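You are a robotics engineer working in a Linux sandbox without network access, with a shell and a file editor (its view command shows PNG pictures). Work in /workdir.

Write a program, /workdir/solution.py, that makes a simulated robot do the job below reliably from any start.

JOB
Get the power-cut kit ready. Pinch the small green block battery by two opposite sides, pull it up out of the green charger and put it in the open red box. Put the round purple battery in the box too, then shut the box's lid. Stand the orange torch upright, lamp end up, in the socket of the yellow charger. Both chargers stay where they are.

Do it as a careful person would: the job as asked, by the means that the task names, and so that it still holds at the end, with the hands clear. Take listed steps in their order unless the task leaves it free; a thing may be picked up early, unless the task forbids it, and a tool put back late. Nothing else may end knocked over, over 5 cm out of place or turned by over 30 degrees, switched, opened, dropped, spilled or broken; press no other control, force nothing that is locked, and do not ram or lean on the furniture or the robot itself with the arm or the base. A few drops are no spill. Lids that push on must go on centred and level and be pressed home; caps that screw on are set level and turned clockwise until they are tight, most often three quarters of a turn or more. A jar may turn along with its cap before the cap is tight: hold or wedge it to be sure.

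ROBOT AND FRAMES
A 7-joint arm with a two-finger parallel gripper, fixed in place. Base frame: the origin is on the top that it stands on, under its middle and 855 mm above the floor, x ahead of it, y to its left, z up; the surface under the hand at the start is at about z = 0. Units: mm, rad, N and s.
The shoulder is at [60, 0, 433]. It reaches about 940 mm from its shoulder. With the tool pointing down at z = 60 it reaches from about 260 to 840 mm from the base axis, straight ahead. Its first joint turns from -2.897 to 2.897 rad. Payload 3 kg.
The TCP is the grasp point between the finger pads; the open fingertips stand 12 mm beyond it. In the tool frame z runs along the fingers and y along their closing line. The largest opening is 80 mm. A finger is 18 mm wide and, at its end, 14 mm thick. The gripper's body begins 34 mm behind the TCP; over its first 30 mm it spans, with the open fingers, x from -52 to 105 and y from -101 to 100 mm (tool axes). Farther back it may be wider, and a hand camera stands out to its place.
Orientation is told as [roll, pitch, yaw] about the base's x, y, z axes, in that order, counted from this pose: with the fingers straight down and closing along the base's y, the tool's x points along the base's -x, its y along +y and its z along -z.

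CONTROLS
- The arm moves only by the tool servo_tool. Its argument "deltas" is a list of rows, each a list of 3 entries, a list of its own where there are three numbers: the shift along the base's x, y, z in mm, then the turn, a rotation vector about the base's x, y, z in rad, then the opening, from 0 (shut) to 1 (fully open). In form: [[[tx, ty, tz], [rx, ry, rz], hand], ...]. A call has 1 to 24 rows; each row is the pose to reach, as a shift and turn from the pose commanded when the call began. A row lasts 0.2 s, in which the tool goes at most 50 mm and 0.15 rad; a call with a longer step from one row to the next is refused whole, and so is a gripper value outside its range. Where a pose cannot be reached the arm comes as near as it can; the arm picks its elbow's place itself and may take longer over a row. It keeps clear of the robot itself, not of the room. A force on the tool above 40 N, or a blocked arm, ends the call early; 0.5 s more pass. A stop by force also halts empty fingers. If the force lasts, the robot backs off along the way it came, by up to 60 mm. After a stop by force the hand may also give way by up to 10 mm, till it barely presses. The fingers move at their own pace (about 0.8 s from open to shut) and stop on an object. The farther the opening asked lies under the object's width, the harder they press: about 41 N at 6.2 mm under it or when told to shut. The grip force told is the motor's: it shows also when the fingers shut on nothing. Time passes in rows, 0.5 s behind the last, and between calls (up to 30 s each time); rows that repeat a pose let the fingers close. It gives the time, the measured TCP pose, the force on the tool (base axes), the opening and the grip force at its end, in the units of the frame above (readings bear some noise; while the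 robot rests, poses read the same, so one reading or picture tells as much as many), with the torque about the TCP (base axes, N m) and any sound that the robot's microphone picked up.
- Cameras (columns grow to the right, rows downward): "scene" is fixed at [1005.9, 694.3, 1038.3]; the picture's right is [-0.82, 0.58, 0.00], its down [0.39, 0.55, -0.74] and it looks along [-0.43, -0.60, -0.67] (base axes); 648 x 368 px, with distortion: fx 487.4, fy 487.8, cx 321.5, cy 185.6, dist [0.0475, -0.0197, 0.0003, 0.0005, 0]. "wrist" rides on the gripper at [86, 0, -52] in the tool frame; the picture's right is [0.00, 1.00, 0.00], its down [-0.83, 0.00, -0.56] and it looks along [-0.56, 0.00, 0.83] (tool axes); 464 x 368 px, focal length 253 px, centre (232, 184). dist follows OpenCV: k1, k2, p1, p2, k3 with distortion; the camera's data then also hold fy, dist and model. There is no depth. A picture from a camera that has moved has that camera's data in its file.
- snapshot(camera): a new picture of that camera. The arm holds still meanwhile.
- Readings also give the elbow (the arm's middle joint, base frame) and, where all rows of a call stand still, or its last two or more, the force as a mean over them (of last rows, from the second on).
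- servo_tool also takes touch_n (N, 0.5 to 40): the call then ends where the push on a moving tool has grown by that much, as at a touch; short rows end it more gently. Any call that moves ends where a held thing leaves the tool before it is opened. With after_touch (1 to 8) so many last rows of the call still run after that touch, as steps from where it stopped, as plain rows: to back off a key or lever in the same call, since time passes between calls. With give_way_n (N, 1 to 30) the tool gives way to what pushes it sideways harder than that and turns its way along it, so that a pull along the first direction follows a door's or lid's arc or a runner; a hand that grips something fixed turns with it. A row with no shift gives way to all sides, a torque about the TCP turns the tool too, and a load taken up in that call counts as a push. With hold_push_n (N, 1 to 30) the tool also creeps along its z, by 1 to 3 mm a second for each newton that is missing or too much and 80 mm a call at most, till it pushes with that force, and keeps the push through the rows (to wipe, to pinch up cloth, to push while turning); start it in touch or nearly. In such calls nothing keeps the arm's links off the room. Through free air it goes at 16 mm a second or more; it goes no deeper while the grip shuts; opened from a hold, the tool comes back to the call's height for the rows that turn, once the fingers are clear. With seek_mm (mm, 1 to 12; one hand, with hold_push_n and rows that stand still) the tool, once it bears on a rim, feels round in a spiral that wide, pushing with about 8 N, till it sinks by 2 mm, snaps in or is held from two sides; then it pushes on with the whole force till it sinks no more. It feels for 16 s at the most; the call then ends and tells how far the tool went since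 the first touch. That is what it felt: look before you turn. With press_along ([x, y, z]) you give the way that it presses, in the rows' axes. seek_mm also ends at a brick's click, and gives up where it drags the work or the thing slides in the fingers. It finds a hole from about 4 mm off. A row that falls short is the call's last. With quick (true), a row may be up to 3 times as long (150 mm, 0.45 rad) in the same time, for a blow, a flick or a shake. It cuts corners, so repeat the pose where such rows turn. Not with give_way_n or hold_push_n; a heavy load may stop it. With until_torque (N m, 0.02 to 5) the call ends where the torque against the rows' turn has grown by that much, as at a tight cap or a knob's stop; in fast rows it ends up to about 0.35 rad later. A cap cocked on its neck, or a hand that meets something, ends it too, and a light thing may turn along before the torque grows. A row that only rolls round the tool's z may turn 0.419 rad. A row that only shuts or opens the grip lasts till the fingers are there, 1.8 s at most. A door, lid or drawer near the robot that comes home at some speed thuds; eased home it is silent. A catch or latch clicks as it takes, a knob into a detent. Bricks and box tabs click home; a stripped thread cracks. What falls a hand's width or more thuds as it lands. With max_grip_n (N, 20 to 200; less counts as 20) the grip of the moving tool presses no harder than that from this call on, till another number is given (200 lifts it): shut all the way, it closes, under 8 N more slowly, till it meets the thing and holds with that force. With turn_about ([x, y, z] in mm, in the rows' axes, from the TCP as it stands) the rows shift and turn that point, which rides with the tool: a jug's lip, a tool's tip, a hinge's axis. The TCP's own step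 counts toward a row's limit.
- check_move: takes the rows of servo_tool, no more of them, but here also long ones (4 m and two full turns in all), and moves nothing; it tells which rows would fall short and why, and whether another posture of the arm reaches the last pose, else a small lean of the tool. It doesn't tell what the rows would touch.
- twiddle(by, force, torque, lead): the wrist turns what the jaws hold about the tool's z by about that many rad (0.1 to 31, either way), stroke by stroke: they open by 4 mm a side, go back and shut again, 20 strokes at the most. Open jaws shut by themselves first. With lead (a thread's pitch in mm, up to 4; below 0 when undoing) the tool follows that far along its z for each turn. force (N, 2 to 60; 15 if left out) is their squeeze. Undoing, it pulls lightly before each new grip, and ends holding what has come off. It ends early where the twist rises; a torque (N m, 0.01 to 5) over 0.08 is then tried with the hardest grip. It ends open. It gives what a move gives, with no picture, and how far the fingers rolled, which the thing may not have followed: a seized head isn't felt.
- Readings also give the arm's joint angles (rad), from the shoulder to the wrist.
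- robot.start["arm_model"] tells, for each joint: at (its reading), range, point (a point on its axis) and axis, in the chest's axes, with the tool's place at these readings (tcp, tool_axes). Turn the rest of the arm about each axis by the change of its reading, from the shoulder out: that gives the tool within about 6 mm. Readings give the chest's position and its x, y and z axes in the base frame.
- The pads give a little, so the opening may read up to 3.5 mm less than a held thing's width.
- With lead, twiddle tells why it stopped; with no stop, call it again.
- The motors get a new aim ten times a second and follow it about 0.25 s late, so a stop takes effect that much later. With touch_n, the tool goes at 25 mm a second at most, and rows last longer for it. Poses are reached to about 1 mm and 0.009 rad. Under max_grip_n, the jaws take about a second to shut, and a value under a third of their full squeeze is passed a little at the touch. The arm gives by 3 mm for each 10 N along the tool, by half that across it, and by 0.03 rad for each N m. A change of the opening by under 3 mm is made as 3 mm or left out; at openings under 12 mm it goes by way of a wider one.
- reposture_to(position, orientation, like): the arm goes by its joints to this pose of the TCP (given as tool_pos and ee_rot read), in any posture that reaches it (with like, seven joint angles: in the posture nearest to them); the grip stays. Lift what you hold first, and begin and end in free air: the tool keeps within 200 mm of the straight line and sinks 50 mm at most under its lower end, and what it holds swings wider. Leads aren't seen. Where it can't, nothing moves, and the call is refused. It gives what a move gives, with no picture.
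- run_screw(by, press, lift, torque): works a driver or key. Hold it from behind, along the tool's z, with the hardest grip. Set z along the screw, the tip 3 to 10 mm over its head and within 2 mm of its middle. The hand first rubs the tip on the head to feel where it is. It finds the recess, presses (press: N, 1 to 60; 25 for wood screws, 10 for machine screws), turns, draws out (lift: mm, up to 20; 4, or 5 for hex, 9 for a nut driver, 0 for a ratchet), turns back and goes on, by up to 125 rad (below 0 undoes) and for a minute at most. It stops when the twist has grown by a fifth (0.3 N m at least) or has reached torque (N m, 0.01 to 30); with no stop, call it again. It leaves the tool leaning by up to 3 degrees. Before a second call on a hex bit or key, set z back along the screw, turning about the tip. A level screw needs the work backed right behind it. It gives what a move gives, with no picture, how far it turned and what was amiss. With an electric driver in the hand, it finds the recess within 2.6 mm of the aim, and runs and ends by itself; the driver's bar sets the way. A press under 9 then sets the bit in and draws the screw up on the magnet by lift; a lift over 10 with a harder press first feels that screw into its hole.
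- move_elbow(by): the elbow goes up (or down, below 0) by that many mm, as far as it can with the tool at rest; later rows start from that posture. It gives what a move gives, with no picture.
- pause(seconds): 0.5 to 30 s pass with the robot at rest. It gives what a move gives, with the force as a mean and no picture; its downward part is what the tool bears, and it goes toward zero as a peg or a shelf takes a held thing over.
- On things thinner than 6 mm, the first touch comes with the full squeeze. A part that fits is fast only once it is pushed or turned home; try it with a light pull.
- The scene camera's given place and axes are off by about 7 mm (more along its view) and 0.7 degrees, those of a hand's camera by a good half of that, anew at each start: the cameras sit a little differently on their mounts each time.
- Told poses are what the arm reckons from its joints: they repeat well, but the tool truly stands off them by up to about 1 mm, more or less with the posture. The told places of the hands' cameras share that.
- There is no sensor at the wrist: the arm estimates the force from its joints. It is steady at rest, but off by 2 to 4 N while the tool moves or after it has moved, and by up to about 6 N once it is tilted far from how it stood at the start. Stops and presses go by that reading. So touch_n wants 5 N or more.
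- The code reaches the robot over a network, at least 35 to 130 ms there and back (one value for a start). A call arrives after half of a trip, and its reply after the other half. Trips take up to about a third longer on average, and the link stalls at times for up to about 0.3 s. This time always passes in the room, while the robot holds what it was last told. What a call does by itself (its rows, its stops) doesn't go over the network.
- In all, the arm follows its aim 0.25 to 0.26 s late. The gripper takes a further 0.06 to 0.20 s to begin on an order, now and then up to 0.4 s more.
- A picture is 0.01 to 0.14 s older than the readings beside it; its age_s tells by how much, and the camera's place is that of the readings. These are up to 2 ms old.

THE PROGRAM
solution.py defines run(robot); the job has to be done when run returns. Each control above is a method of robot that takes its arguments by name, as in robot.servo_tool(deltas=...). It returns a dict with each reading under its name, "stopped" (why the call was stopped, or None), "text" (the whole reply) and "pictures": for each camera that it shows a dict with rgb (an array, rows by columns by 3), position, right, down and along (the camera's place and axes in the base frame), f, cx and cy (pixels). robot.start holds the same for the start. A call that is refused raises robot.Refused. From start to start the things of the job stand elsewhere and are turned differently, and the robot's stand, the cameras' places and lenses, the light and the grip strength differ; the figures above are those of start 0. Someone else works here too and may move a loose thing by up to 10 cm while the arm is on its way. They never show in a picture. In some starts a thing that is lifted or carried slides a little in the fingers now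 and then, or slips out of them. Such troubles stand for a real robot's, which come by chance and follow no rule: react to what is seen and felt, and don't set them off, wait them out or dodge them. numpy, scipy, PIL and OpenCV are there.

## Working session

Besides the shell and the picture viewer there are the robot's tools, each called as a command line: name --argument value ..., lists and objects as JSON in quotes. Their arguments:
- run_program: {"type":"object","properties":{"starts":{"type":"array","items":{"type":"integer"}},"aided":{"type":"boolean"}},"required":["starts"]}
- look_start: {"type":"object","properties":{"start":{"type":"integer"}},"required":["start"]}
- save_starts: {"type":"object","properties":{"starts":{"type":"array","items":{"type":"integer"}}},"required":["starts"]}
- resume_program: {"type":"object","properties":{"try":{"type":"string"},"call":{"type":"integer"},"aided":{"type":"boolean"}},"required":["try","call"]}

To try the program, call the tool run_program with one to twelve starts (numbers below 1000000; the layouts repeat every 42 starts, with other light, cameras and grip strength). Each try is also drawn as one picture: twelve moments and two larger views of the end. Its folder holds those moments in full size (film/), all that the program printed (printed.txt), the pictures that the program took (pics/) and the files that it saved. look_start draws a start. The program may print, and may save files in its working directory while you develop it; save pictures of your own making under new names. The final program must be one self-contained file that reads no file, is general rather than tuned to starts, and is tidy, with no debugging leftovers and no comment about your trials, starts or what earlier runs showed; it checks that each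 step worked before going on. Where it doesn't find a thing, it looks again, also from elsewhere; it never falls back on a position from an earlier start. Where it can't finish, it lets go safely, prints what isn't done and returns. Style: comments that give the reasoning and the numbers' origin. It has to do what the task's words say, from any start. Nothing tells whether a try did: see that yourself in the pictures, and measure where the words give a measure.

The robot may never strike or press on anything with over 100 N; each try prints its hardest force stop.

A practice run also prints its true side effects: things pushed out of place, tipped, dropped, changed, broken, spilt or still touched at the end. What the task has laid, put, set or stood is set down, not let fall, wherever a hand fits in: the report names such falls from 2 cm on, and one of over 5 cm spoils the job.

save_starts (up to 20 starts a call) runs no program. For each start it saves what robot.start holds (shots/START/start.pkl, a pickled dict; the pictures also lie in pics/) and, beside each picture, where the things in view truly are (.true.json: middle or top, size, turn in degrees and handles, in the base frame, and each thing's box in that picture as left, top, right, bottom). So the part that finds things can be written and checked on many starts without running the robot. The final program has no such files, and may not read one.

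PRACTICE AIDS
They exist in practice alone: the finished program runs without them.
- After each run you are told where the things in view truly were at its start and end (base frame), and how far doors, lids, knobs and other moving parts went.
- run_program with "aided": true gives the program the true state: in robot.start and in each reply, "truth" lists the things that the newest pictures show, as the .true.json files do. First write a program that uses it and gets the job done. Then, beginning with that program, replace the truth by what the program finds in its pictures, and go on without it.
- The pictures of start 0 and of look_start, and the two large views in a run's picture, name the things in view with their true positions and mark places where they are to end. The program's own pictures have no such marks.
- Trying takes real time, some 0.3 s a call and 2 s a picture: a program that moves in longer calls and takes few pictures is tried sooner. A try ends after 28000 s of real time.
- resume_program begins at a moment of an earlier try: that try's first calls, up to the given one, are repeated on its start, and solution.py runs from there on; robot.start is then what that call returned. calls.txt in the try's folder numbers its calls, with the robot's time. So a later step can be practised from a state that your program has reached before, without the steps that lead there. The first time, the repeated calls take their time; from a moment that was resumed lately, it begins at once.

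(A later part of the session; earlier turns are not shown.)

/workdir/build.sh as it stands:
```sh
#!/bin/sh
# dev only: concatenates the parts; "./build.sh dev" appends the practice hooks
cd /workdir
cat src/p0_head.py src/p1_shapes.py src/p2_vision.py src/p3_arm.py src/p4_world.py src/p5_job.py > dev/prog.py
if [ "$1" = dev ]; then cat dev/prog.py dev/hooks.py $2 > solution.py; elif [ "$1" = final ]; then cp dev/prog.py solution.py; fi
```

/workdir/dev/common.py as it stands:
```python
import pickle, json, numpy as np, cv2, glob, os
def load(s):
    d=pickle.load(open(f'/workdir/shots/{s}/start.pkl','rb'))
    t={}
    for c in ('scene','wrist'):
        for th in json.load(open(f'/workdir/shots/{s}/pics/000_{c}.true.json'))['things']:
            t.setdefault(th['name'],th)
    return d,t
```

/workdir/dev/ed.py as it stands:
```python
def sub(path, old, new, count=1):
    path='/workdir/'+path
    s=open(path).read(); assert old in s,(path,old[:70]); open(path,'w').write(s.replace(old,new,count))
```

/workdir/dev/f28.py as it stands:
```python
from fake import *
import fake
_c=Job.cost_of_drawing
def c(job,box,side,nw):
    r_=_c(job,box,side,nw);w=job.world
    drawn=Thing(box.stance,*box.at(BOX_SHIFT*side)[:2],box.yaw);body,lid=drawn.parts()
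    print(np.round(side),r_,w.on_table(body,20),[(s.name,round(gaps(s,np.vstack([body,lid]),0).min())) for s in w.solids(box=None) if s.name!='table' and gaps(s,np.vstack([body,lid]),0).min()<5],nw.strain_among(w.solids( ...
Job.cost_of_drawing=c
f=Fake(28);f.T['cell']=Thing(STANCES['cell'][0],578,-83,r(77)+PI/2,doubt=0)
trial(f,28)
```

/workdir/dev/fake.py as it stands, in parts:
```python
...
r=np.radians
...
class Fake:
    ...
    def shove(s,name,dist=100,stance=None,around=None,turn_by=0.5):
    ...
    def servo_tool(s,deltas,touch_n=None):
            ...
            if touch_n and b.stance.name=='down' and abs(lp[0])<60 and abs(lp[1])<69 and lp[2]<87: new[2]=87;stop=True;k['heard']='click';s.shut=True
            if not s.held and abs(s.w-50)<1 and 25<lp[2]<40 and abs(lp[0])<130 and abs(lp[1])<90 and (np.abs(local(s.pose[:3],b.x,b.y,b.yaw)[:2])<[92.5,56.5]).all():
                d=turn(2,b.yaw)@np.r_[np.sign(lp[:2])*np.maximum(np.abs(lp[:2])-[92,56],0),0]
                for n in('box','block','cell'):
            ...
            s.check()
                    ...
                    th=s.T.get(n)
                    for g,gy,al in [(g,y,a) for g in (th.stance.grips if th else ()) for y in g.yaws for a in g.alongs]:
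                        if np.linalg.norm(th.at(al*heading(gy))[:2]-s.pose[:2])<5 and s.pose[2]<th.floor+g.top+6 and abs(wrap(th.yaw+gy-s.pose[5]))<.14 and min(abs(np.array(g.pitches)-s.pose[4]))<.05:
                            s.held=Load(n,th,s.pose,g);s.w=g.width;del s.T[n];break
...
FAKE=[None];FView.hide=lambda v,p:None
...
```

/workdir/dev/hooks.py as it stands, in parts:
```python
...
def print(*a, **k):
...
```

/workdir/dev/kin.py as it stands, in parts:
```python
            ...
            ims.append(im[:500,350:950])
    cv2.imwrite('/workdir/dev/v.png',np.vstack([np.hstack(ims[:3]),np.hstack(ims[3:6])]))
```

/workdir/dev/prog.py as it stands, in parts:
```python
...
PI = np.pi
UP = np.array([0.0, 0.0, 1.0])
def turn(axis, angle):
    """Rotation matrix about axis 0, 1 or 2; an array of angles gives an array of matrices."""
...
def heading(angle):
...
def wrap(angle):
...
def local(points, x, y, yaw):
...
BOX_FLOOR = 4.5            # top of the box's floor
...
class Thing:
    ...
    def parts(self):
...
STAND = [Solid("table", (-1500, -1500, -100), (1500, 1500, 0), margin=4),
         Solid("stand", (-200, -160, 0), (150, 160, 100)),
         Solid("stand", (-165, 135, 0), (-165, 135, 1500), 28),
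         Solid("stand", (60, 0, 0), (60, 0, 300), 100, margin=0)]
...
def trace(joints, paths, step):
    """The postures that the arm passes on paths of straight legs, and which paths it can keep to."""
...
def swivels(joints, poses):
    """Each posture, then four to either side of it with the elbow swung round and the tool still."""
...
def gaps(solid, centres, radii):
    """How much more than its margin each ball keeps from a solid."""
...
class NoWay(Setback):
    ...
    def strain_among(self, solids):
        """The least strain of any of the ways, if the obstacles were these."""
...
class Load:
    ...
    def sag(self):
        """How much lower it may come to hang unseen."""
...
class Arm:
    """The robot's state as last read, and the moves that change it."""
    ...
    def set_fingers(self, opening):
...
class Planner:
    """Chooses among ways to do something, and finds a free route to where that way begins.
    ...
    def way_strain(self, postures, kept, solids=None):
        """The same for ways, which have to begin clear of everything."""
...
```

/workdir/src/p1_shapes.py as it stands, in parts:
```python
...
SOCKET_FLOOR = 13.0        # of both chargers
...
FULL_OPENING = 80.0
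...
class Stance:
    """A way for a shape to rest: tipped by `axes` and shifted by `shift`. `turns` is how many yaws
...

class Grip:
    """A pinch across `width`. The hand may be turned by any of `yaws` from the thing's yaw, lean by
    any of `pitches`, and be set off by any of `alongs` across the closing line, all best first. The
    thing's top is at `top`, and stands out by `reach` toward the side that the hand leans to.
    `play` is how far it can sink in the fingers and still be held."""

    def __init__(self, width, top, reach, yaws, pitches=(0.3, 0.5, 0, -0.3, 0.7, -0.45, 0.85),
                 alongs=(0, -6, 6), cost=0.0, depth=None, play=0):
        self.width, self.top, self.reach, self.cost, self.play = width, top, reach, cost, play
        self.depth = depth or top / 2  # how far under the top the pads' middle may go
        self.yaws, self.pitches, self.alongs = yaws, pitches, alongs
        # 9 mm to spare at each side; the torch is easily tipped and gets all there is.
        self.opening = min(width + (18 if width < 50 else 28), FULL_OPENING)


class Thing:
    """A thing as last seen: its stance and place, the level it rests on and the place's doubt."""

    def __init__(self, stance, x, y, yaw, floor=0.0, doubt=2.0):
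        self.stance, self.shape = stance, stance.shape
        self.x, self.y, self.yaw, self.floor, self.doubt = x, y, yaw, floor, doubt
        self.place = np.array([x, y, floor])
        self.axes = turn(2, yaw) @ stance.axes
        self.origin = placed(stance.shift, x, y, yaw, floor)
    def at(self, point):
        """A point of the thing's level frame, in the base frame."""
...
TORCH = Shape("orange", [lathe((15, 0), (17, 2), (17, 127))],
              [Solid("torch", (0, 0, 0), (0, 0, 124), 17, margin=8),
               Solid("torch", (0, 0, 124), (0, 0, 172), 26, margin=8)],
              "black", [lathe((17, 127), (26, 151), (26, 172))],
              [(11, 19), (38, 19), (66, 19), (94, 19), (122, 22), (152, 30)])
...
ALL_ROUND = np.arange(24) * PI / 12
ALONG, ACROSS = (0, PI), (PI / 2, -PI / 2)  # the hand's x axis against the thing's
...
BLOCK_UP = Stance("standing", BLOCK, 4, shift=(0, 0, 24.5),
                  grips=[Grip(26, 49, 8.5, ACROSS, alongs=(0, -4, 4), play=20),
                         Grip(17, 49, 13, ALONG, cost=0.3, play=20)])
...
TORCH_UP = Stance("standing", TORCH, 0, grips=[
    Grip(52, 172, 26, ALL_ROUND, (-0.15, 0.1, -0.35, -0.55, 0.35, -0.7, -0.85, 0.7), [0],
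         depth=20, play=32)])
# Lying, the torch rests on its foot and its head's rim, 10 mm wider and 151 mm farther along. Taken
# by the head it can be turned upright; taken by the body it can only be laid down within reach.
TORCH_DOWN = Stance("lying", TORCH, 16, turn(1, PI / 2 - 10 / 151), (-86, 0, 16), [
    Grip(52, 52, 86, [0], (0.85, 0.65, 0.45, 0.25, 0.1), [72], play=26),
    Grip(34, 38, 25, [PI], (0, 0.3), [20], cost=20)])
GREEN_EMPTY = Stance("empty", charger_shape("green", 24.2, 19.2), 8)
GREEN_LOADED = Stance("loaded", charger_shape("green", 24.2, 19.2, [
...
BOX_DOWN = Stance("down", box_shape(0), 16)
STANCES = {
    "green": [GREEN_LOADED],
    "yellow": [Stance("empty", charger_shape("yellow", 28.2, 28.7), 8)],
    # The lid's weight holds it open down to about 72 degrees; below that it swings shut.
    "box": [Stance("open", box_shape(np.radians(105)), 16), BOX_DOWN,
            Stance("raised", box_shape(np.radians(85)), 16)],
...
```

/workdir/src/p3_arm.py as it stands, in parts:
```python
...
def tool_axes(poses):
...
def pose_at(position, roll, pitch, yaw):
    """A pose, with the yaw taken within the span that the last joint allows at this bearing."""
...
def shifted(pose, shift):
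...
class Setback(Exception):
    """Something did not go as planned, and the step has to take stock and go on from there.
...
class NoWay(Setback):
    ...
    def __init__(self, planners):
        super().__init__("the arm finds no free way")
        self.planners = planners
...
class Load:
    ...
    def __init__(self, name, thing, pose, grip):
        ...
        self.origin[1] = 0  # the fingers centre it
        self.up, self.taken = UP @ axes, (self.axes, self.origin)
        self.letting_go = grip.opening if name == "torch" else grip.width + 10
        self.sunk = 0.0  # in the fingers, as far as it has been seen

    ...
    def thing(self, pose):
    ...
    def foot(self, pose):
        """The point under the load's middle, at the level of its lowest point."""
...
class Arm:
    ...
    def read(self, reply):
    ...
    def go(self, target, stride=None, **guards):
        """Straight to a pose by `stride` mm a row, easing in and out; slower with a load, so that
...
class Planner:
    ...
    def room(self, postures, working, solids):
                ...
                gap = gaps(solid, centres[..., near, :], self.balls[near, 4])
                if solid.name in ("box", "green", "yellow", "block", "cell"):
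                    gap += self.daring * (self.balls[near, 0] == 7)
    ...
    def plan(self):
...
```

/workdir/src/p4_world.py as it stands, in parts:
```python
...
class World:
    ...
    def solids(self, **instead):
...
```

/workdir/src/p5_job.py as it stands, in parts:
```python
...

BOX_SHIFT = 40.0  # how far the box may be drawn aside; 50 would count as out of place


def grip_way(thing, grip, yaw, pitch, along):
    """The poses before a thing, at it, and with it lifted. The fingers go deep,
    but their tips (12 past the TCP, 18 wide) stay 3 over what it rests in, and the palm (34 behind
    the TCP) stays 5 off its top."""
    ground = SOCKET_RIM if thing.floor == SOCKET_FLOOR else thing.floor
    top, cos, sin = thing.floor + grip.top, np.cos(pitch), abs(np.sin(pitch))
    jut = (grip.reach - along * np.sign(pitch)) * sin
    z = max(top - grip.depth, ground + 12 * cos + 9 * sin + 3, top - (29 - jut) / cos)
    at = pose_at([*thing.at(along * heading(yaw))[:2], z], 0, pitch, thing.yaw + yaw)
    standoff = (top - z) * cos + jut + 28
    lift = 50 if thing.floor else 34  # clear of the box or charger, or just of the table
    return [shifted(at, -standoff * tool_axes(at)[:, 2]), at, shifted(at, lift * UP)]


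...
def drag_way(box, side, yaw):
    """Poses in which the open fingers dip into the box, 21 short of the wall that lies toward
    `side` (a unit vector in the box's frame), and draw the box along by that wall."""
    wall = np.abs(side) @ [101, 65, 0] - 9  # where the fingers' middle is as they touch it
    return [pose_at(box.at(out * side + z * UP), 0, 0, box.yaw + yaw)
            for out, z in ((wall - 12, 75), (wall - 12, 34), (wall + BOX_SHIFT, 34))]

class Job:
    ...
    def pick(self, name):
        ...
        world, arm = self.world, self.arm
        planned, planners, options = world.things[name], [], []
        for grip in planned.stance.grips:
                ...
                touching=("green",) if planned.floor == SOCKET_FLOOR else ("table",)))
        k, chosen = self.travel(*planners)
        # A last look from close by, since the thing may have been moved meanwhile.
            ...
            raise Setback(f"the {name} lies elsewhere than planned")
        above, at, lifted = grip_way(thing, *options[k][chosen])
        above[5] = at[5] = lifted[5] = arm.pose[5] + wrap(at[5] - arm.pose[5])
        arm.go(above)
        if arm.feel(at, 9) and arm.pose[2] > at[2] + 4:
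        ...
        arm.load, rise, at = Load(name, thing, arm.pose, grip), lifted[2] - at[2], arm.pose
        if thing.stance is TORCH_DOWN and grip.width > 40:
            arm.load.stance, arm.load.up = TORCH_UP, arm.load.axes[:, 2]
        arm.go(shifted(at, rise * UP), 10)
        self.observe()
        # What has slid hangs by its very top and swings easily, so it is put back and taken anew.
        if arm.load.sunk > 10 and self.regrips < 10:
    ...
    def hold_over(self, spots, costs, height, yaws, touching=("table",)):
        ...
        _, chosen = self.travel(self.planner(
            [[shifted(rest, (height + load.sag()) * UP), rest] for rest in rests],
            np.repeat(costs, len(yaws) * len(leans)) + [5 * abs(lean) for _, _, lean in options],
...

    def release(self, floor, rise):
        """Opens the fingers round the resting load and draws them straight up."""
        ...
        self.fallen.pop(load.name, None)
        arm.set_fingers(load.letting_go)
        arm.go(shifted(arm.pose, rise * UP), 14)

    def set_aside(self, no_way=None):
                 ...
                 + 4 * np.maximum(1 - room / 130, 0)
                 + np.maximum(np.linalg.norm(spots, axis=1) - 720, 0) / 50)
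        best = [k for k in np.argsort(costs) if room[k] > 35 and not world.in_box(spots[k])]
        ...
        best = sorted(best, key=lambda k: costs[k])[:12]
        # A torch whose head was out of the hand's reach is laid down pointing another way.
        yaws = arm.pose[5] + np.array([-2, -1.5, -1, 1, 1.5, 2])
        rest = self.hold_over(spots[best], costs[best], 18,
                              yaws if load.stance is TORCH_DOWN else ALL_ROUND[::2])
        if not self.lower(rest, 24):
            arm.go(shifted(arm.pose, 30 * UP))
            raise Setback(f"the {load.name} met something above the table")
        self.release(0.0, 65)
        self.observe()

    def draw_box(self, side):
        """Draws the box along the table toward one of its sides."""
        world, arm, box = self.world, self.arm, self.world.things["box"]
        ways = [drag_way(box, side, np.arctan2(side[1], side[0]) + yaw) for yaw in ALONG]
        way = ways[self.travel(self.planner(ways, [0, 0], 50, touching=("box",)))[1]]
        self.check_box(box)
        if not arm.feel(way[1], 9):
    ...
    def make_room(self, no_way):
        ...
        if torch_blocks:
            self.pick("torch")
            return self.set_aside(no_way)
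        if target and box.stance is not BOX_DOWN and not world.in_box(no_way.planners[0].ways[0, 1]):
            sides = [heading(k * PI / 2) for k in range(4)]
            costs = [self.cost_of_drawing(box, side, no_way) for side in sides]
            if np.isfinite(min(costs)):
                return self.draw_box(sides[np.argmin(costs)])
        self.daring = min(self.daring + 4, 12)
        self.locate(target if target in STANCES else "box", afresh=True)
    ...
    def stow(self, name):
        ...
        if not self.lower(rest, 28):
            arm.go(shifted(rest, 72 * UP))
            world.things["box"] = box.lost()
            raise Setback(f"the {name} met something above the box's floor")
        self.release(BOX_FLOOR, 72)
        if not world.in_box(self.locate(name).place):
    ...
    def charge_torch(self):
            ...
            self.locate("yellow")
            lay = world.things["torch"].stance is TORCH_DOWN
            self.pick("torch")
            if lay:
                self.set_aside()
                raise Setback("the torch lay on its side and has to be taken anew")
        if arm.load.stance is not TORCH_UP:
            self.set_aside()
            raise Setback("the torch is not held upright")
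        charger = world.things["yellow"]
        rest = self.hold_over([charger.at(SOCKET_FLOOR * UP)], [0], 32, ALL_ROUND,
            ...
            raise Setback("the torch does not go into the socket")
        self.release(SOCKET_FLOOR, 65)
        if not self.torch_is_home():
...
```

```bash
cd /workdir; cat > /tmp/e3.py <<'EOF'
import sys; sys.path.insert(0,'/workdir/dev')
from ed import sub
p='src/p5_job.py'
sub(p,'''    """The poses before a thing, at it, and with it lifted. The fingers go deep,
    but their tips (12 past the TCP, 18 wide) stay 3 over what it rests in, and the palm (34 behind
    the TCP) stays 5 off its top."""
''','''    """The poses before a thing, at it, and with it lifted; a torch that is taken by the head as it
    lies is then swung upright about its foot. The fingers go deep, but their tips (12 past the TCP,
    18 wide) stay 3 over what it rests in, and the palm (34 behind the TCP) stays 5 off its top."""
''')
sub(p,'''    lift = 50 if thing.floor else 34  # clear of the box or charger, or just of the table
    return [shifted(at, -standoff * tool_axes(at)[:, 2]), at, shifted(at, lift * UP)]
''','''    lift = (50 if thing.floor else 34) * UP  # clear of the box or charger, or just of the table
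    way = [shifted(at, -standoff * tool_axes(at)[:, 2]), at, shifted(at, lift)]
    for angle in np.linspace(0, TORCH_TILT, 4)[1:] if grip is BY_LYING_HEAD else ():
        swing = turn(2, thing.yaw) @ turn(1, -angle) @ turn(2, -thing.yaw)
        way.append(np.append(thing.origin + swing @ (at[:3] - thing.origin) + lift,
                             at[3:] - [0, angle, 0]))
    return way
''')
sub(p,'''    """Poses in which the open fingers dip into the box, 21 short of the wall that lies toward
    `side` (a unit vector in the box's frame), and draw the box along by that wall."""
    wall = np.abs(side) @ [101, 65, 0] - 9  # where the fingers' middle is as they touch it
    return [pose_at(box.at(out * side + z * UP), 0, 0, box.yaw + yaw)
''','''    """Poses in which the fingers, 50 open, dip into the box 12 short of the wall that lies toward
    `side` (a unit vector in the box's frame), and draw the box along by that wall."""
    # Where their middle is as they touch it, with their edges or with the back of one.
    wall = np.abs(side) @ [101, 65, 0] - (9 if yaw in ALONG else 25 + 17)
    yaw += box.yaw + np.arctan2(side[1], side[0])
    return [pose_at(box.at(out * side + z * UP), 0, 0, yaw)
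''')
sub(p,'''        above, at, lifted = grip_way(thing, *options[k][chosen])
        above[5] = at[5] = lifted[5] = arm.pose[5] + wrap(at[5] - arm.pose[5])
''','''        way = np.array(grip_way(thing, *options[k][chosen]))
        way[:, 5] = arm.pose[5] + wrap(way[0, 5] - arm.pose[5])
        above, at, lifted, *righting = way
''')
sub(p,'''        if thing.stance is TORCH_DOWN and grip.width > 40:
            arm.load.stance, arm.load.up = TORCH_UP, arm.load.axes[:, 2]
        arm.go(shifted(at, rise * UP), 10)
        self.observe()
''','''        if righting:
            arm.load.stance, arm.load.up = TORCH_UP, arm.load.axes[:, 2]
        for pose in [shifted(at, rise * UP)] + righting:
            arm.go(pose, 10)
        self.observe()
        if thing.stance is TORCH_DOWN:
            self.set_aside()
            raise Setback("the torch lay on its side and has to be taken anew")
''')
sub(p,'''            lay = world.things["torch"].stance is TORCH_DOWN
            self.pick("torch")
            if lay:
                self.set_aside()
                raise Setback("the torch lay on its side and has to be taken anew")
        if arm.load.stance is not TORCH_UP:
            self.set_aside()
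            raise Setback("the torch is not held upright")
''','''            self.pick("torch")
        if arm.load.taken_lying:
            self.set_aside()
            raise Setback("the torch has to be taken anew")
''')
sub(p,'''    def draw_box(self, side):
        """Draws the box along the table toward one of its sides."""
        world, arm, box = self.world, self.arm, self.world.things["box"]
        ways = [drag_way(box, side, np.arctan2(side[1], side[0]) + yaw) for yaw in ALONG]
        way = ways[self.travel(self.planner(ways, [0, 0], 50, touching=("box",)))[1]]
''','''    def drag_planner(self, side):
        ways = [drag_way(self.world.things["box"], side, yaw) for yaw in ALONG + ACROSS]
        return self.planner(ways, [0, 0, 2, 2], 50, touching=("box",))

    def draw_box(self, side):
        """Draws the box along the table toward one of its sides."""
        world, arm, box = self.world, self.arm, self.world.things["box"]
        planner = self.drag_planner(side)
        way = planner.ways[self.travel(planner)[1]]
''')
sub(p,'''            if np.isfinite(min(costs)):
                return self.draw_box(sides[np.argmin(costs)])
''','''            for k in np.argsort(costs):
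                if np.isfinite(costs[k]) and self.drag_planner(sides[k]).plan():
                    return self.draw_box(sides[k])
''')
p='src/p3_arm.py'
sub(p,'''        self.up, self.taken = UP @ axes, (self.axes, self.origin)
''','''        self.up, self.taken = UP @ axes, (self.axes, self.origin)
        self.taken_lying = thing.stance is TORCH_DOWN
''')
sub(p,'''("box", "green", "yellow", "block", "cell")''','''("box", "lid", "green", "yellow", "block", "cell")''')
p='src/p1_shapes.py'
s=open('/workdir/'+p).read()
a=s.index('TORCH_DOWN = Stance');b=s.index('GREEN_EMPTY =')
sub(p,s[a:b],'''TORCH_TILT = PI / 2 - 10 / 151
BY_LYING_HEAD = Grip(52, 52, 86, [0], (0.85, 0.65, 0.45, 0.25, 0.1), [72], play=26)
TORCH_DOWN = Stance("lying", TORCH, 16, turn(1, TORCH_TILT), (-86, 0, 16), [
    BY_LYING_HEAD, Grip(34, 38, 25, ALONG, (0, 0.3, -0.3, 0.6), (0, -20, 20), cost=20)])
''')
p='dev/fake.py'
sub(p,'''(np.abs(local(s.pose[:3],b.x,b.y,b.yaw)[:2])<[92.5,56.5]).all():''','''(np.abs(local(s.pose[:3],b.x,b.y,b.yaw)[:2])<(lim:=np.array([92,56])-33*np.abs(np.round([np.sin(new[5]-b.yaw),np.cos(new[5]-b.yaw)])))+.5).all():''')
sub(p,"np.abs(lp[:2])-[92,56],0)","np.abs(lp[:2])-lim,0)")
EOF
python3 /tmp/e3.py; ./build.sh dev; cat > dev/fake3.py <<'EOF'
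"""one step from a disturbed state: python fake3.py cell|lying|torch|block N..., N = 100*seed+layout"""
from fake import *
import fake,traceback
def one(kind,N,verbose):
    f=Fake(N%100,seed=N,verbose=verbose);FAKE[0]=f;T=f.T;b=T['box'];t0=time.time()
    if kind!='block': T['block']=Thing(BLOCK_UP,*b.at([f.rng.choice([-66,-33,33,66]),-36,0])[:2],b.yaw,4.5,0)
    if kind in('lying','torch'):
        T['cell']=Thing(STANCES['cell'][0],b.x,b.y,b.yaw,4.5,0);T['box']=Thing(BOX_DOWN,b.x,b.y,b.yaw,doubt=0)
    if kind=='cell': f.shove('cell',turn_by=.5)
    if kind=='torch': f.shove('torch')
    if kind=='lying':
        k=f.rng.random();f.shove('torch',130,TORCH_DOWN,T['torch'].place*k+T['yellow'].place*(1-k),3.1)
    if kind=='block':
        k=f.rng.random();f.shove('block',90,STANCES['block'][f.rng.integers(3)],b.place*k+T['green'].place*(1-k),3.1)
    job=Job(f);w=job.world;w.surveyed=True;w.doubts={'wrist':1.5,'scene':10.}
    w.things={n:Thing(t.stance,t.x,t.y,t.yaw,t.floor,3) for n,t in T.items()};w.place_room();w.set_slot(False)
    if kind in('lying','torch'):
        w.watched=['box','yellow','torch'];w.things.pop('cell');w.things.pop('block')
    out=io.StringIO()
    with contextlib.redirect_stdout(sys.stdout if verbose else out):
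        ok=job.see_through('x',job.charge_torch,'torch') if kind in('lying','torch') else job.see_through('x',lambda:job.stow(kind),kind)
    u=list(dict.fromkeys(out.getvalue().strip().split('\n')))
    print(N,'OK ' if ok else 'BAD',f'{f.t:.0f}s cpu{time.time()-t0:.0f} d{job.daring:.0f}',sorted(f.hits,key=str)[:2] or '',' '.join(f.events[:6]),'|'.join(x[3:].replace('the arm finds no free way','NOWAY').replace('the ','')[:22] for x in u),flush=True)
for a in sys.argv[2:]:
    if a=='v': continue
    try: one(sys.argv[1],int(a),'v' in sys.argv)
    except SystemExit: print('^',a)
    except Exception: print(a,'CRASH',traceback.format_exc()[-500:])
EOF
cat > dev/f3.sh <<'EOF'
# sh f3.sh kind seed
export OMP_NUM_THREADS=1 OPENBLAS_NUM_THREADS=1
(python fake3.py $1 $(seq ${2}00 2 ${2}41) > g1.txt 2>&1 & python fake3.py $1 $(seq ${2}01 2 ${2}41) > g2.txt 2>&1; wait); sort g1.txt g2.txt > $1$2.txt; echo $1 $2 ok $(grep -c OK $1$2.txt); grep "BAD\|CRASH\|Error\|\[(" $1$2.txt | cut -c1-${W:-190}
EOF
cd dev; python f28.py 2>&1 | cut -c1-150 | tail -1; timeout 560 sh f3.sh lying 1
```

```text
28 OK  189s 129c 48p sw1 dev1 cpu45 [458. 146.]  ['draw[-0. -1.]'] NOWAY
lying 1 ok 20
100 BAD 577s cpu42 d0  torch->lying [ 666. -280.] 146 aside:torch aside:torch aside:torch aside:torch aside:torch torch lay on its side 
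101 BAD 605s cpu40 d0 [('torch', 7, 10), ('torch', 7, 9)] torch->lying [868. -26.] -48 aside:torch aside:torch aside:torch aside:torch aside:torch torch lay on its side 
102 BAD 108s cpu11 d0 [('torch', 7, 10), ('torch', 7, 11)] torch->lying [641. -86.] 23 aside:torch aside:torch aside:torch aside:torch aside:torch torch lay on its side |NOWAY
103 BAD 129s cpu34 d12  torch->lying [891. -29.] 127 NOWAY
107 OK  107s cpu8 d0 [('torch', 7, 14), ('torch', 7, 15)] torch->lying [857. -97.] 174 aside:torch aside:torch torch lay on its side 
108 BAD 134s cpu38 d12  torch->lying [850.  15.] -92 NOWAY
110 BAD 113s cpu31 d12  torch->lying [ 730. -302.] -41 NOWAY
112 BAD 126s cpu23 d12  torch->lying [905. -31.] -150 NOWAY
113 OK  111s cpu7 d0 [('torch', 7, 10), ('torch', 7, 11)] torch->lying [903. -95.] -14 aside:torch aside:torch torch lay on its side 
114 OK  152s cpu11 d0 [('torch', 7, 10), ('torch', 7, 9)] torch->lying [ 668. -170.] 38 aside:torch aside:torch aside:torch aside:torch torch lay on its side 
116 OK  112s cpu6 d0 [('torch', 7, 10), ('torch', 7, 11)] torch->lying [903.  97.] 3 aside:torch aside:torch torch lay on its side 
117 OK  130s cpu9 d0 [('torch', 7, 10), ('torch', 7, 9)] torch->lying [822. -98.] 129 aside:torch aside:torch aside:torch torch lay on its side 
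119 BAD 124s cpu24 d12  torch->lying [ 850. -131.] 91 NOWAY
121 BAD 124s cpu25 d12  torch->lying [ 855. -180.] 78 NOWAY
124 BAD 603s cpu39 d0 [('torch', 7, 11), ('torch', 7, 12)] torch->lying [874.  15.] -47 aside:torch aside:torch aside:torch aside:torch aside:torch torch lay on its side 
125 BAD 575s cpu39 d4  torch->lying [ 757. -128.] -142 aside:torch aside:torch aside:torch aside:torch aside:torch NOWAY|torch lay on its side 
126 BAD 147s cpu26 d12  torch->lying [916.  31.] -137 NOWAY
128 BAD 598s cpu37 d0  torch->lying [750. -56.] -149 aside:torch aside:torch aside:torch aside:torch aside:torch torch lay on its side 
129 BAD 124s cpu25 d12  torch->lying [ 868. -133.] 102 NOWAY
130 BAD 115s cpu29 d12  torch->lying [ 839. -277.] -116 NOWAY
131 BAD 127s cpu28 d12  torch->lying [894. -67.] -51 NOWAY
132 BAD 606s cpu41 d0  torch->lying [763. -95.] 119 aside:torch aside:torch aside:torch aside:torch aside:torch torch lay on its side 
135 BAD 172s cpu26 d12  torch->lying [289. 744.] -98 NOWAY
136 BAD 591s cpu39 d0  torch->lying [ 670. -245.] -102 aside:torch aside:torch aside:torch aside:torch aside:torch torch lay on its side 
138 BAD 561s cpu36 d0  torch->lying [611. -74.] -118 aside:torch aside:torch aside:torch aside:torch aside:torch torch lay on its side 
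139 BAD 585s cpu44 d4 [('torch', 7, 15), ('torch', 7, 16)] torch->lying [ 737. -141.] 55 aside:torch aside:torch aside:torch aside:torch aside:torch NOWAY|torch lay on its side 
140 BAD 585s cpu43 d0  torch->lying [ 708. -133.] -100 aside:torch aside:torch aside:torch aside:torch aside:torch torch lay on its side 
141 OK  111s cpu7 d0 [('torch', 7, 10), ('torch', 7, 9)] torch->lying [714. 169.] 14 aside:torch aside:torch torch lay on its side 
```

```bash
cd /workdir/dev; cat > t_map.py <<'EOF'
from fake import *
f=Fake(1);arm=Arm(f)
def feas(th,g):
    opts=list(itertools.product([g],g.yaws,g.pitches,g.alongs))
    ways=[]
    for o in opts:
        w=grip_way(th,*o)[:3]
        if g.width>40:
            at=w[1];sg=-np.cos(o[2])
            for a in np.linspace(0,TORCH_TILT,4)[1:]:
                sw=turn(2,th.yaw)@turn(1,-a)@turn(2,-th.yaw);w.append(np.append(th.origin+sw@(at[:3]-th.origin)+6*UP,at[3:]+[0,sg*a,0]))
        ways.append(w)
    pl=Planner(arm,STAND,ways,np.zeros(len(ways)),80,target='torch',touching=('table',));ways=pl.ways
    st=np.stack([np.tile(arm.pose,(len(ways),1)),ways[:,0]],1);po=swivels(trace(arm.joints,st,40)[0][:,-1],ways[:,0])
    tr=trace(po.reshape(-1,7),np.concatenate([ways[:,:1],ways],1).repeat(9,0),15)
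    return np.isfinite(pl.way_strain(*tr).min())
M=Grip(52,52,86,[PI],(-.45,-.25,-.1,.1),[-72]);B=Grip(34,38,25,ALONG,(0,.3,-.3,.6,.9),(0,-20,20))
print('    ',' '.join(f'{a:4d}' for a in range(-180,180,30)))
for R in range(450,951,70):
    print(R,' ',' '.join(''.join(c if feas(Thing(TORCH_DOWN,R,0,r(a)),g) else '.' for c,g in(('H',BY_LYING_HEAD),('M',M),('b',B))).rjust(4) for a in range(-180,180,30)),flush=True)
EOF
python t_map.py
```

```text
     -180 -150 -120  -90  -60  -30    0   30   60   90  120  150
450    H.b  HMb  HMb  HMb  HMb  HMb  HMb  HMb  H.b  HMb  H.b  H.b
520    H.b  HMb  HMb  HMb  HMb  HMb  HMb  HMb  H.b  HMb  H.b  H.b
590    ..b  .Mb  HMb  HMb  HMb  HMb  HMb  HMb  H.b  HMb  H.b  H.b
660    ..b  .Mb  HMb  HMb  HMb  HMb  .Mb  HMb  H.b  HMb  H.b  H.b
730    ..b  .Mb  HMb  HMb  HMb  ..b  ..b  H.b  H.b  H.b  H.b  H.b
800    ..b  .Mb  .Mb  HMb  ..b  ..b  ..b  ..b  ..b  H.b  ..b  ..b
870    ..b  .Mb  ...  ...  ...  ..b  ..b  ..b  ...  ...  ...  ..b
940    ...  ...  ...  ...  ...  ...  ...  ...  ...  ...  ...  ...
```

```bash
cd /workdir; cat > /tmp/e4.py <<'EOF'
import sys; sys.path.insert(0,'/workdir/dev')
from ed import sub
p='src/p1_shapes.py'
s=open('/workdir/'+p).read()
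a=s.index('class Grip:');b=s.index('class Thing:')
sub(p,s[a:b],'''class Grip:
    """A pinch across `width`. The hand may be turned by any of `yaws` from the thing's yaw, lean by
    any of `pitches` and `rolls`, and be set off by any of `alongs` across the closing line, all
    best first; with `flip` it may also stand in these places turned half round.

    The thing's top is at `top`, and stands out by `reach` toward the side that the hand leans to.
    The pads' middle may go `depth` under the top, and still holds if the thing sinks by `play`."""

    def __init__(self, width, top, reach, yaws, pitches=(0.3, 0.5, 0, -0.3, 0.7, -0.45, 0.85),
                 alongs=(0, -6, 6), rolls=(0,), flip=False, cost=0.0, depth=None, play=0):
        self.width, self.top, self.reach = width, top, reach
        self.depth, self.play = depth or top / 2, play
        # 9 mm to spare at each side; the torch is easily tipped and gets all there is.
        self.opening = min(width + (18 if width < 50 else 28), FULL_OPENING)
        self.options, self.costs = [], []
        for yaw, roll, pitch, along in itertools.product(yaws, rolls, pitches, alongs):
            for sign in (1, -1)[:1 + flip]:
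                self.options.append((yaw + PI * (sign < 0), sign * roll, sign * pitch, sign * along))
                self.costs.append(cost + 0.4 * pitches.index(pitch) + 2 * (along != alongs[0])
                                  + 3 * (roll != 0))


''')
a=s.index('# Lying, the torch');b=s.index('GREEN_EMPTY =')
sub(p,s[a:b],'''# Lying, the torch rests on its foot and its head's rim, 10 mm wider and 151 mm farther along. With
# the first grip it is swung upright; the others serve to lay it down where the arm can do that.
TORCH_TILT = PI / 2 - 10 / 151
RIGHTING = Grip(52, 52, 86, [0], (0.85, 0.65, 0.45, 0.25, 0.1), [72], play=26)
TORCH_DOWN = Stance("lying", TORCH, 16, turn(1, TORCH_TILT), (-86, 0, 16), [
    RIGHTING, Grip(34, 38, 86, [PI], [0], (10, 40, 65), (0, -0.25, 0.25), flip=True, cost=20),
    Grip(34, 36, 86, [PI], (0.3, 0.6, 0.85), [65], flip=True, cost=24),
    Grip(52, 52, 86, [0], (0.25, 0.55, 0.85), [72], flip=True, cost=24)])
''')
p='src/p5_job.py'
sub(p,'def grip_way(thing, grip, yaw, pitch, along):','def grip_way(thing, grip, yaw, roll, pitch, along):')
sub(p,'''    z = max(top - grip.depth, ground + 12 * cos + 9 * sin + 3, top - (29 - jut) / cos)
    at = pose_at([*thing.at(along * heading(yaw))[:2], z], 0, pitch, thing.yaw + yaw)
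''','''    tips = 12 * cos + 9 * sin + (grip.opening / 2 + 14) * abs(np.sin(roll))
    z = max(top - grip.depth, ground + tips + 3, top - (29 - jut) / cos)
    at = pose_at([*thing.at(along * heading(yaw))[:2], z], roll, pitch, thing.yaw + yaw)
''')
sub(p,'BY_LYING_HEAD','RIGHTING')
s=open('/workdir/'+p).read()
a=s.index('        planned, planners, options');b=s.index('        k, chosen = self.travel(*planners)')
sub(p,s[a:b],'''        planned = world.things[name]
        touching = ["green" if planned.floor == SOCKET_FLOOR else "table"]
        planners = [self.planner([grip_way(planned, grip, *option) for option in grip.options],
                                 grip.costs, grip.opening - self.daring, target=name,
                                 touching=touching) for grip in planned.stance.grips]
''')
sub(p,'grip_way(thing, *options[k][chosen])','grip_way(thing, grip, *grip.options[chosen])')
sub(p,'''        # A torch whose head was out of the hand's reach is laid down pointing another way.
        yaws = arm.pose[5] + np.array([-2, -1.5, -1, 1, 1.5, 2])
        rest = self.hold_over(spots[best], costs[best], 18,
                              yaws if load.stance is TORCH_DOWN else ALL_ROUND[::2])
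''','''        yaws = ALL_ROUND[::2]
        if load.stance is TORCH_DOWN:
            # The arm can right it best if it lies across the line from the base, and not as it lay.
            bearing = np.arctan2(spots[best[0], 1], spots[best[0], 0])
            yaws = [yaw for yaw in bearing + np.outer([-1, 1], [1.3, 1.6, 1.9]).ravel()
                    if abs(wrap(yaw - arm.pose[5])) > 0.8]
        rest = self.hold_over(spots[best], costs[best], 18, yaws)
''')
sub(p,'''np.linalg.norm(spots, axis=1) - 720, 0) / 50)''','''np.linalg.norm(spots, axis=1) - 700, 0) / 40)''')
p='dev/fake.py'
sub(p,"[(g,y,a) for g in (th.stance.grips if th else ()) for y in g.yaws for a in g.alongs]","[(g,y,a) for g in (th.stance.grips if th else ()) for y,_,pp,a in g.options if abs(pp-s.pose[4])<.05]")
sub(p," and min(abs(np.array(g.pitches)-s.pose[4]))<.05","")
EOF
python3 /tmp/e4.py; ./build.sh dev; cd dev; W=150 timeout 570 sh f3.sh lying 1
```

```text
lying 1 ok 37
112 BAD 126s cpu28 d12  torch->lying [905. -31.] -150 NOWAY
121 BAD 124s cpu24 d12  torch->lying [ 855. -180.] 78 NOWAY
129 BAD 124s cpu28 d12  torch->lying [ 868. -133.] 102 NOWAY
130 BAD 115s cpu26 d12  torch->lying [ 839. -277.] -116 NOWAY
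135 BAD 172s cpu26 d12  torch->lying [289. 744.] -98 NOWAY
```

```bash
cd /workdir; cp -r src src_v5; cd dev; (for s in 1 2 3; do W=150 sh f3.sh cell $s; done; W=150 sh f3.sh torch 1; W=150 sh f3.sh block 1) > f3all.txt 2>&1; cat f3all.txt
```

```text
Still running in the background as job /tmp/bash_jobs.1000/3e7c5c9a0c1b (pid 2643).
```

```bash
cd /workdir/dev; cat f3all.txt; cat cell?.txt torch1.txt block1.txt | grep OK | grep -v " d0" | cut -c1-130
```

```text
cell 1 ok 42
106 OK  46s cpu19 d0 [('unreached', 3)] cell->lying [ 718. -119.] 19 
cell 2 ok 42
235 OK  43s cpu5 d0 [('cabinet', 7, 2), ('limit', 6)] cell->lying [172. 703.] -35 
cell 3 ok 42
335 OK  40s cpu7 d0 [('cabinet', 7, 2)] cell->lying [ 95. 682.] -19 
torch 1 ok 42
block 1 ok 37
106 BAD 70s cpu31 d12  block->flat [370.  27.] 403 NOWAY
108 BAD 68s cpu29 d12  block->on edge [561.  26.] 295 NOWAY
113 OK  43s cpu9 d12 [('green', 7, 20), ('green', 7, 21)] block->on edge [ 526. -227.] 361 NOWAY
118 BAD 70s cpu26 d12  block->flat [415. -20.] 306 NOWAY
124 BAD 75s cpu27 d12  block->on edge [540.   5.] 418 NOWAY
127 OK  36s cpu4 d0 [('unreached', 13)] block->flat [454. -79.] 295 
132 OK  52s cpu7 d12 [('box', 7, 29), ('box', 7, 30)] block->standing [ 453. -237.] 517 NOWAY
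138 BAD 49s cpu746 d4 [('cabinet', 4, 32)] block->on edge [ 422. -163.] 489 draw[-0. -1.] aside:block NOWAY|box is nowhere to be s
206 OK  69s cpu7 d4  cell->lying [590. -89.] 11 aside:cell NOWAY
107 OK  28s cpu7 d12  block->on edge [ 405. -123.] -3 draw[-0. -1.] NOWAY
113 OK  43s cpu9 d12 [('green', 7, 20), ('green', 7, 21)] block->on edge [ 526. -227.] 361 NOWAY
132 OK  52s cpu7 d12 [('box', 7, 29), ('box', 7, 30)] block->standing [ 453. -237.] 517 NOWAY
135 OK  41s cpu6 d4  block->on edge [216. 472.] -8 NOWAY
```

```bash
cd /workdir/dev; cat > f4.py <<'EOF'
import sys
from fake import *
_c=Job.cost_of_drawing
def c(job,box,side,nw):
    r_=_c(job,box,side,nw);w=job.world
    drawn=Thing(box.stance,*box.at(BOX_SHIFT*side)[:2],box.yaw);body,lid=drawn.parts()
    t=w.things[nw.planners[0].target]
    print('  ',np.round(side[:2]),round(r_,1),w.on_table(body,20),[(s.name,round(gaps(s,np.vstack([body,lid]),0).min())) for s in w.solids(box=None) if s.name!='table' and gaps(s,np.vstack([body,lid]),0).min()<0],round(nw.strain_among(w.solids(box=drawn)),1),bool(job.drag_planner(side).plan()),np.round(local(t.place,box.x,box.y,box.yaw)),round(np.degrees(wrap(t.yaw-box.yaw))),file=sys.stderr)
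    job.cn=getattr(job,'cn',0)+1
    if job.cn==4: raise SystemExit
    return r_
Job.cost_of_drawing=c
exec(open('fake3.py').read())
EOF
export OMP_NUM_THREADS=1; python f4.py block 106 108 118 124 2>&1 | cut -c1-120; timeout 100 python -u fake3.py block 138 v 2>&1 | cut -c1-130 | head -50
```

```text
   [1. 0.] inf True [] inf False [-18.  79.   0.] -37
   [0. 1.] inf True [] inf False [-18.  79.   0.] -37
   [-1.  0.] inf True [] inf True [-18.  79.   0.] -37
   [-0. -1.] inf True [] inf True [-18.  79.   0.] -37
   [1. 0.] inf True [] inf True [46. 89.  0.] 5
   [0. 1.] inf True [] inf False [46. 89.  0.] 5
   [-1.  0.] inf False [] inf True [46. 89.  0.] 5
   [-0. -1.] inf True [] inf True [46. 89.  0.] 5
   [1. 0.] inf True [] inf True [33. 80.  0.] 97
   [0. 1.] inf True [] inf False [33. 80.  0.] 97
   [-1.  0.] inf False [('block', -1)] inf True [33. 80.  0.] 97
   [-0. -1.] inf False [] inf True [33. 80.  0.] 97
   [1. 0.] inf True [] inf True [-70. 104.   0.] -106
   [0. 1.] inf True [('block', -1)] inf False [-70. 104.   0.] -106
   [-1.  0.] inf True [] inf True [-70. 104.   0.] -106
   [-0. -1.] inf False [] inf True [-70. 104.   0.] -106
^ 106
^ 108
^ 118
^ 124
x: the arm finds no free way
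   1 [517. -61. 363.] [0. 0. 0.] [ 0.1 -0.2 -0.2  2.5 -0.   0.9 -0.1] 50.0 {}
   2 [393.   1.  75.] [ 0.    0.   -0.37] [-0.   0.5  0.1  2.8  0.3 -0.1  0.2] 50.0 {}
   3 [393.   1.  34.] [ 0.    0.   -0.37] [-0.   0.7  0.1  2.7  0.2 -0.2  0.2] 50.0 {}
   4 [344.  19.  34.] [ 0.    0.   -0.37] [-0.   0.7  0.2  2.8  0.3 -0.4  0.2] 50.0 {}
   5 [352.  17.  34.] [ 0.    0.   -0.37] [-0.   0.7  0.1  2.8  0.3 -0.4  0.2] 50.0 {}
   6 [352.  17.  75.] [ 0.    0.   -0.37] [-0.   0.5  0.1  2.9  0.3 -0.3  0.2] 50.0 {}
   7 [498. -24. 323.] [0.   0.59 0.  ] [ 0.   0.2 -0.1  2.1 -0.   1.5 -0. ] 50.0 {}
   10 [498. -24. 323.] [0.   0.59 0.  ] [ 0.   0.2 -0.1  2.1 -0.   1.5 -0. ] 35.0 {}
   11 [553. -29. 439.] [ 0.    0.72 -0.36] [-0.   0.3 -0.1  1.6  0.2  1.9  0.2] 35.0 {}
   12 [561. 219. 402.] [ 0.    0.73 -0.41] [0.2 0.4 0.  1.6 0.4 1.7 0.6] 35.0 {}
   swivel [ 0.6  0.4 -0.4  1.6  0.5  1.8  0.5]
   swivel [ 1.   0.6 -0.9  1.6  0.7  1.9  0.4]
   swivel [ 1.1  0.7 -1.2  1.6  0.9  2.   0.3]
   16 [ 559. -257.   68.] [ 0.    0.77 -0.57] [ 0.1  1.4 -0.9  1.2  0.9  1.8 -0.3] 35.0 {}
   17 [ 449. -195.   49.] [ 0.    0.85 -0.89] [ 0.3  1.3 -0.9  1.8  1.   1.7 -0.3] 35.0 {}
   20 [ 449. -195.   49.] [ 0.    0.85 -0.89] [ 0.3  1.3 -0.9  1.8  1.   1.7 -0.3] 35.0 {}
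   21 [ 426. -168.   18.] [ 0.    0.85 -0.89] [ 0.3  1.3 -0.9  1.9  1.1  1.6 -0.4] 35.0 {}
   22 [ 426. -168.   18.] [ 0.    0.85 -0.89] [ 0.3  1.3 -0.9  1.9  1.1  1.6 -0.4] 17 {}
   23 [ 426. -168.   52.] [ 0.    0.85 -0.89] [ 0.4  1.2 -0.9  1.9  1.1  1.6 -0.4] 17 {}
x: the arm finds no free way
   26 [ 401. -203.   42.] [ 0.    0.6  -1.05] [ 0.4  1.2 -1.   2.1  1.3  1.4 -0.4] 17 {}
   29 [ 401. -203.   42.] [ 0.    0.6  -1.05] [ 0.4  1.2 -1.   2.1  1.3  1.4 -0.4] 17 {}
   30 [ 401. -203.   24.] [ 0.    0.6  -1.05] [ 0.4  1.2 -0.9  2.1  1.3  1.4 -0.4] 17 {'stopped': 'the force on the tool changed b
   31 [ 401. -203.   24.] [ 0.    0.6  -1.05] [ 0.4  1.2 -0.9  2.1  1.3  1.4 -0.4] 27.0 {}
   32 [ 401. -203.   89.] [ 0.    0.6  -1.05] [ 0.5  1.1 -1.1  2.2  1.2  1.5 -0.4] 27.0 {}
```

```bash
cd /workdir; cat > /tmp/e5.py <<'EOF'
import sys; sys.path.insert(0,'/workdir/dev')
from ed import sub
p='src/p5_job.py'
sub(p,'''BOX_SHIFT = 40.0  # how far the box may be drawn aside; 50 would count as out of place
''','''BOX_SHIFT = 40.0   # how far the box may be drawn aside; 50 would count as out of place
RETREAT = 68 * UP  # takes the fingertips from the box's floor past its rim and the standing block
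''')
sub(p,'''[[shifted(rest, (height + load.sag()) * UP), rest] for rest in rests]''','''[[shifted(rest, (height + load.sag()) * UP), rest, shifted(rest, RETREAT)]
             for rest in rests]''')
sub(p,'def release(self, floor, rise):','def release(self, floor):')
sub(p,'''        arm.set_fingers(load.letting_go)
        arm.go(shifted(arm.pose, rise * UP), 14)''','''        arm.set_fingers(load.letting_go)
        arm.go(shifted(arm.pose, RETREAT), 14)''')
sub(p,'self.release(0.0, 65)','self.release(0.0)',2)
sub(p,'self.release(BOX_FLOOR, 72)','self.release(BOX_FLOOR)')
sub(p,'self.release(SOCKET_FLOOR, 65)','self.release(SOCKET_FLOOR)')
sub(p,'arm.go(shifted(rest, 72 * UP))','arm.go(shifted(rest, RETREAT))')
EOF
python3 /tmp/e5.py; ./build.sh dev; cd dev; export OMP_NUM_THREADS=1; (W=330 python t_bench.py 017_start{27,30,33,37,40,41} > b1.txt 2>&1 & W=330 python t_bench.py 017_start{28,31,34,36,38,39} > b2.txt 2>&1; wait); cat b1.txt b2.txt
```

```text
017_start27 42:block/fs flat e18 y0.9 d11; 66:block/fs flat e18 y0.9 d11; 91:box/fw miss; 97:box/fw miss; 97:yellow/fw  e47 y1.6 d11
017_start30 5:green/fw miss; 85:torch/tw miss; 85:torch/fw miss; 85:cell/fw  e17 y0.0 d7; 102:box/fs miss; 108:box/fs miss
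017_start33 4:torch/fw lying e10 y2.6 d11; 9:green/tw miss; 9:green/fw miss; 25:torch/fw miss; 46:green/tw miss; 46:green/fw miss; 51:yellow/fs  e27 y0.6 d18; 109:yellow/tw miss; 109:yellow/fw  e9 y0.1 d6; 114:box/fs open e14 y3.1 d11
017_start37 3:cell/fw  e17 y0.8 d11; 6:torch/fw lying e72 y0.4 d9; 15:box/fs miss; 18:box/fs miss; 18:yellow/ts  e21 y0.0 d14; 18:yellow/fs  e21 y0.0 d14; 21:box/ts  e30 y0.0 d15; 21:box/fs  e30 y0.0 d15; 21:yellow/ts  e21 y0.0 d14; 21:yellow/fs  e21 y0.0 d14; 21:torch/fs  e58 y0.0 d23; 21:cell/ts  e24 y0.1 d15; 21:cell/fs  e24 y0.1 d15; 22
017_start40 45:torch/fw lying e39 y1.9 d2; 60:block/tw  e27 y0.5 d12; 60:block/fw  e27 y0.5 d12; 67:cell/tw  e6 y0.0 d2; 67:cell/fw  e6 y0.0 d2; 95:box/w BELIE
017_start41 19:cell/fw miss; 74:cell/tw  e29 y1.0 d12; 74:cell/fw  e29 y1.0 d12; 80:torch/tw  e7 y0.0 d3; 80:torch/fw  e7 y0.0 d3; 108:torch/fs  e21 y0.0 d12; 111:yellow/fs  e40 y1.9 d16
track {'torch': [100, 4, 14, 0], 'cell': [91, 0, 16, 0], 'block': [1, 0, 1, 0], 'box': [89, 0, 14, 1], 'yellow': [74, 1, 15, 0], 'green': [45, 2, 7, 0]}
fresh {'torch': [100, 6, 19, 0], 'cell': [91, 1, 18, 0], 'block': [1, 0, 3, 0], 'box': [89, 6, 15, 0], 'yellow': [74, 0, 19, 0], 'green': [45, 6, 9, 0]}
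017_start28 18:box/fs miss; 33:cell/tw miss; 33:cell/fw miss; 50:box/w BELIE
017_start31 70:block/tw on edge e24 y0.1 d3; 70:block/fw on edge e24 y0.1 d3; 80:cell/fw  e2 y0.3 d3; 84:torch/tw miss; 84:torch/fw miss; 120:torch/fs lying e101 y1.8 d11; 123:torch/fs lying e101 y1.8 d11
017_start34 61:block/tw  e32 y0.5 d12; 61:block/fw  e32 y0.5 d12; 111:torch/fs  e16 y0.0 d10; 114:torch/fs  e16 y0.0 d10
017_start36 76:yellow/fw  e29 y2.5 d8; 93:box/fs open e10 y3.1 d19; 99:box/fs miss; 100:yellow/tw miss; 100:yellow/fw miss
017_start38 10:green/tw miss; 10:green/fw miss; 13:cell/fw  e39 y0.1 d4; 23:cell/fw  e24 y0.6 d10; 38:green/tw miss; 38:green/fw miss; 44:cell/tw  e8 y0.0 d3; 44:cell/fw  e8 y0.0 d4; 68:cell/tw miss; 68:cell/fw miss; 114:box/fs miss; 120:box/fs miss
017_start39 3:torch/tw miss; 3:torch/fw miss; 12:green/ts miss; 12:green/fs miss; 15:yellow/fs miss; 15:cell/fs miss; 54:cell/fw  e8 y0.1 d2; 66:cell/w BELIE; 86:block/tw  e3 y0.7 d6; 86:block/fw  e2 y1.0 d4; 117:box/fs open e23 y3.1 d14; 123:box/fs open e23 y3.1 d17; 124:box/fw open e2 y3.1 d9
track {'torch': [48, 2, 0, 0], 'cell': [63, 2, 1, 1], 'block': [3, 0, 3, 0], 'box': [71, 0, 0, 1], 'yellow': [70, 1, 0, 0], 'green': [34, 3, 0, 0]}
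fresh {'torch': [48, 2, 4, 0], 'cell': [63, 3, 5, 0], 'block': [3, 0, 3, 0], 'box': [71, 4, 4, 0], 'yellow': [70, 2, 1, 0], 'green': [34, 3, 0, 0]}
```

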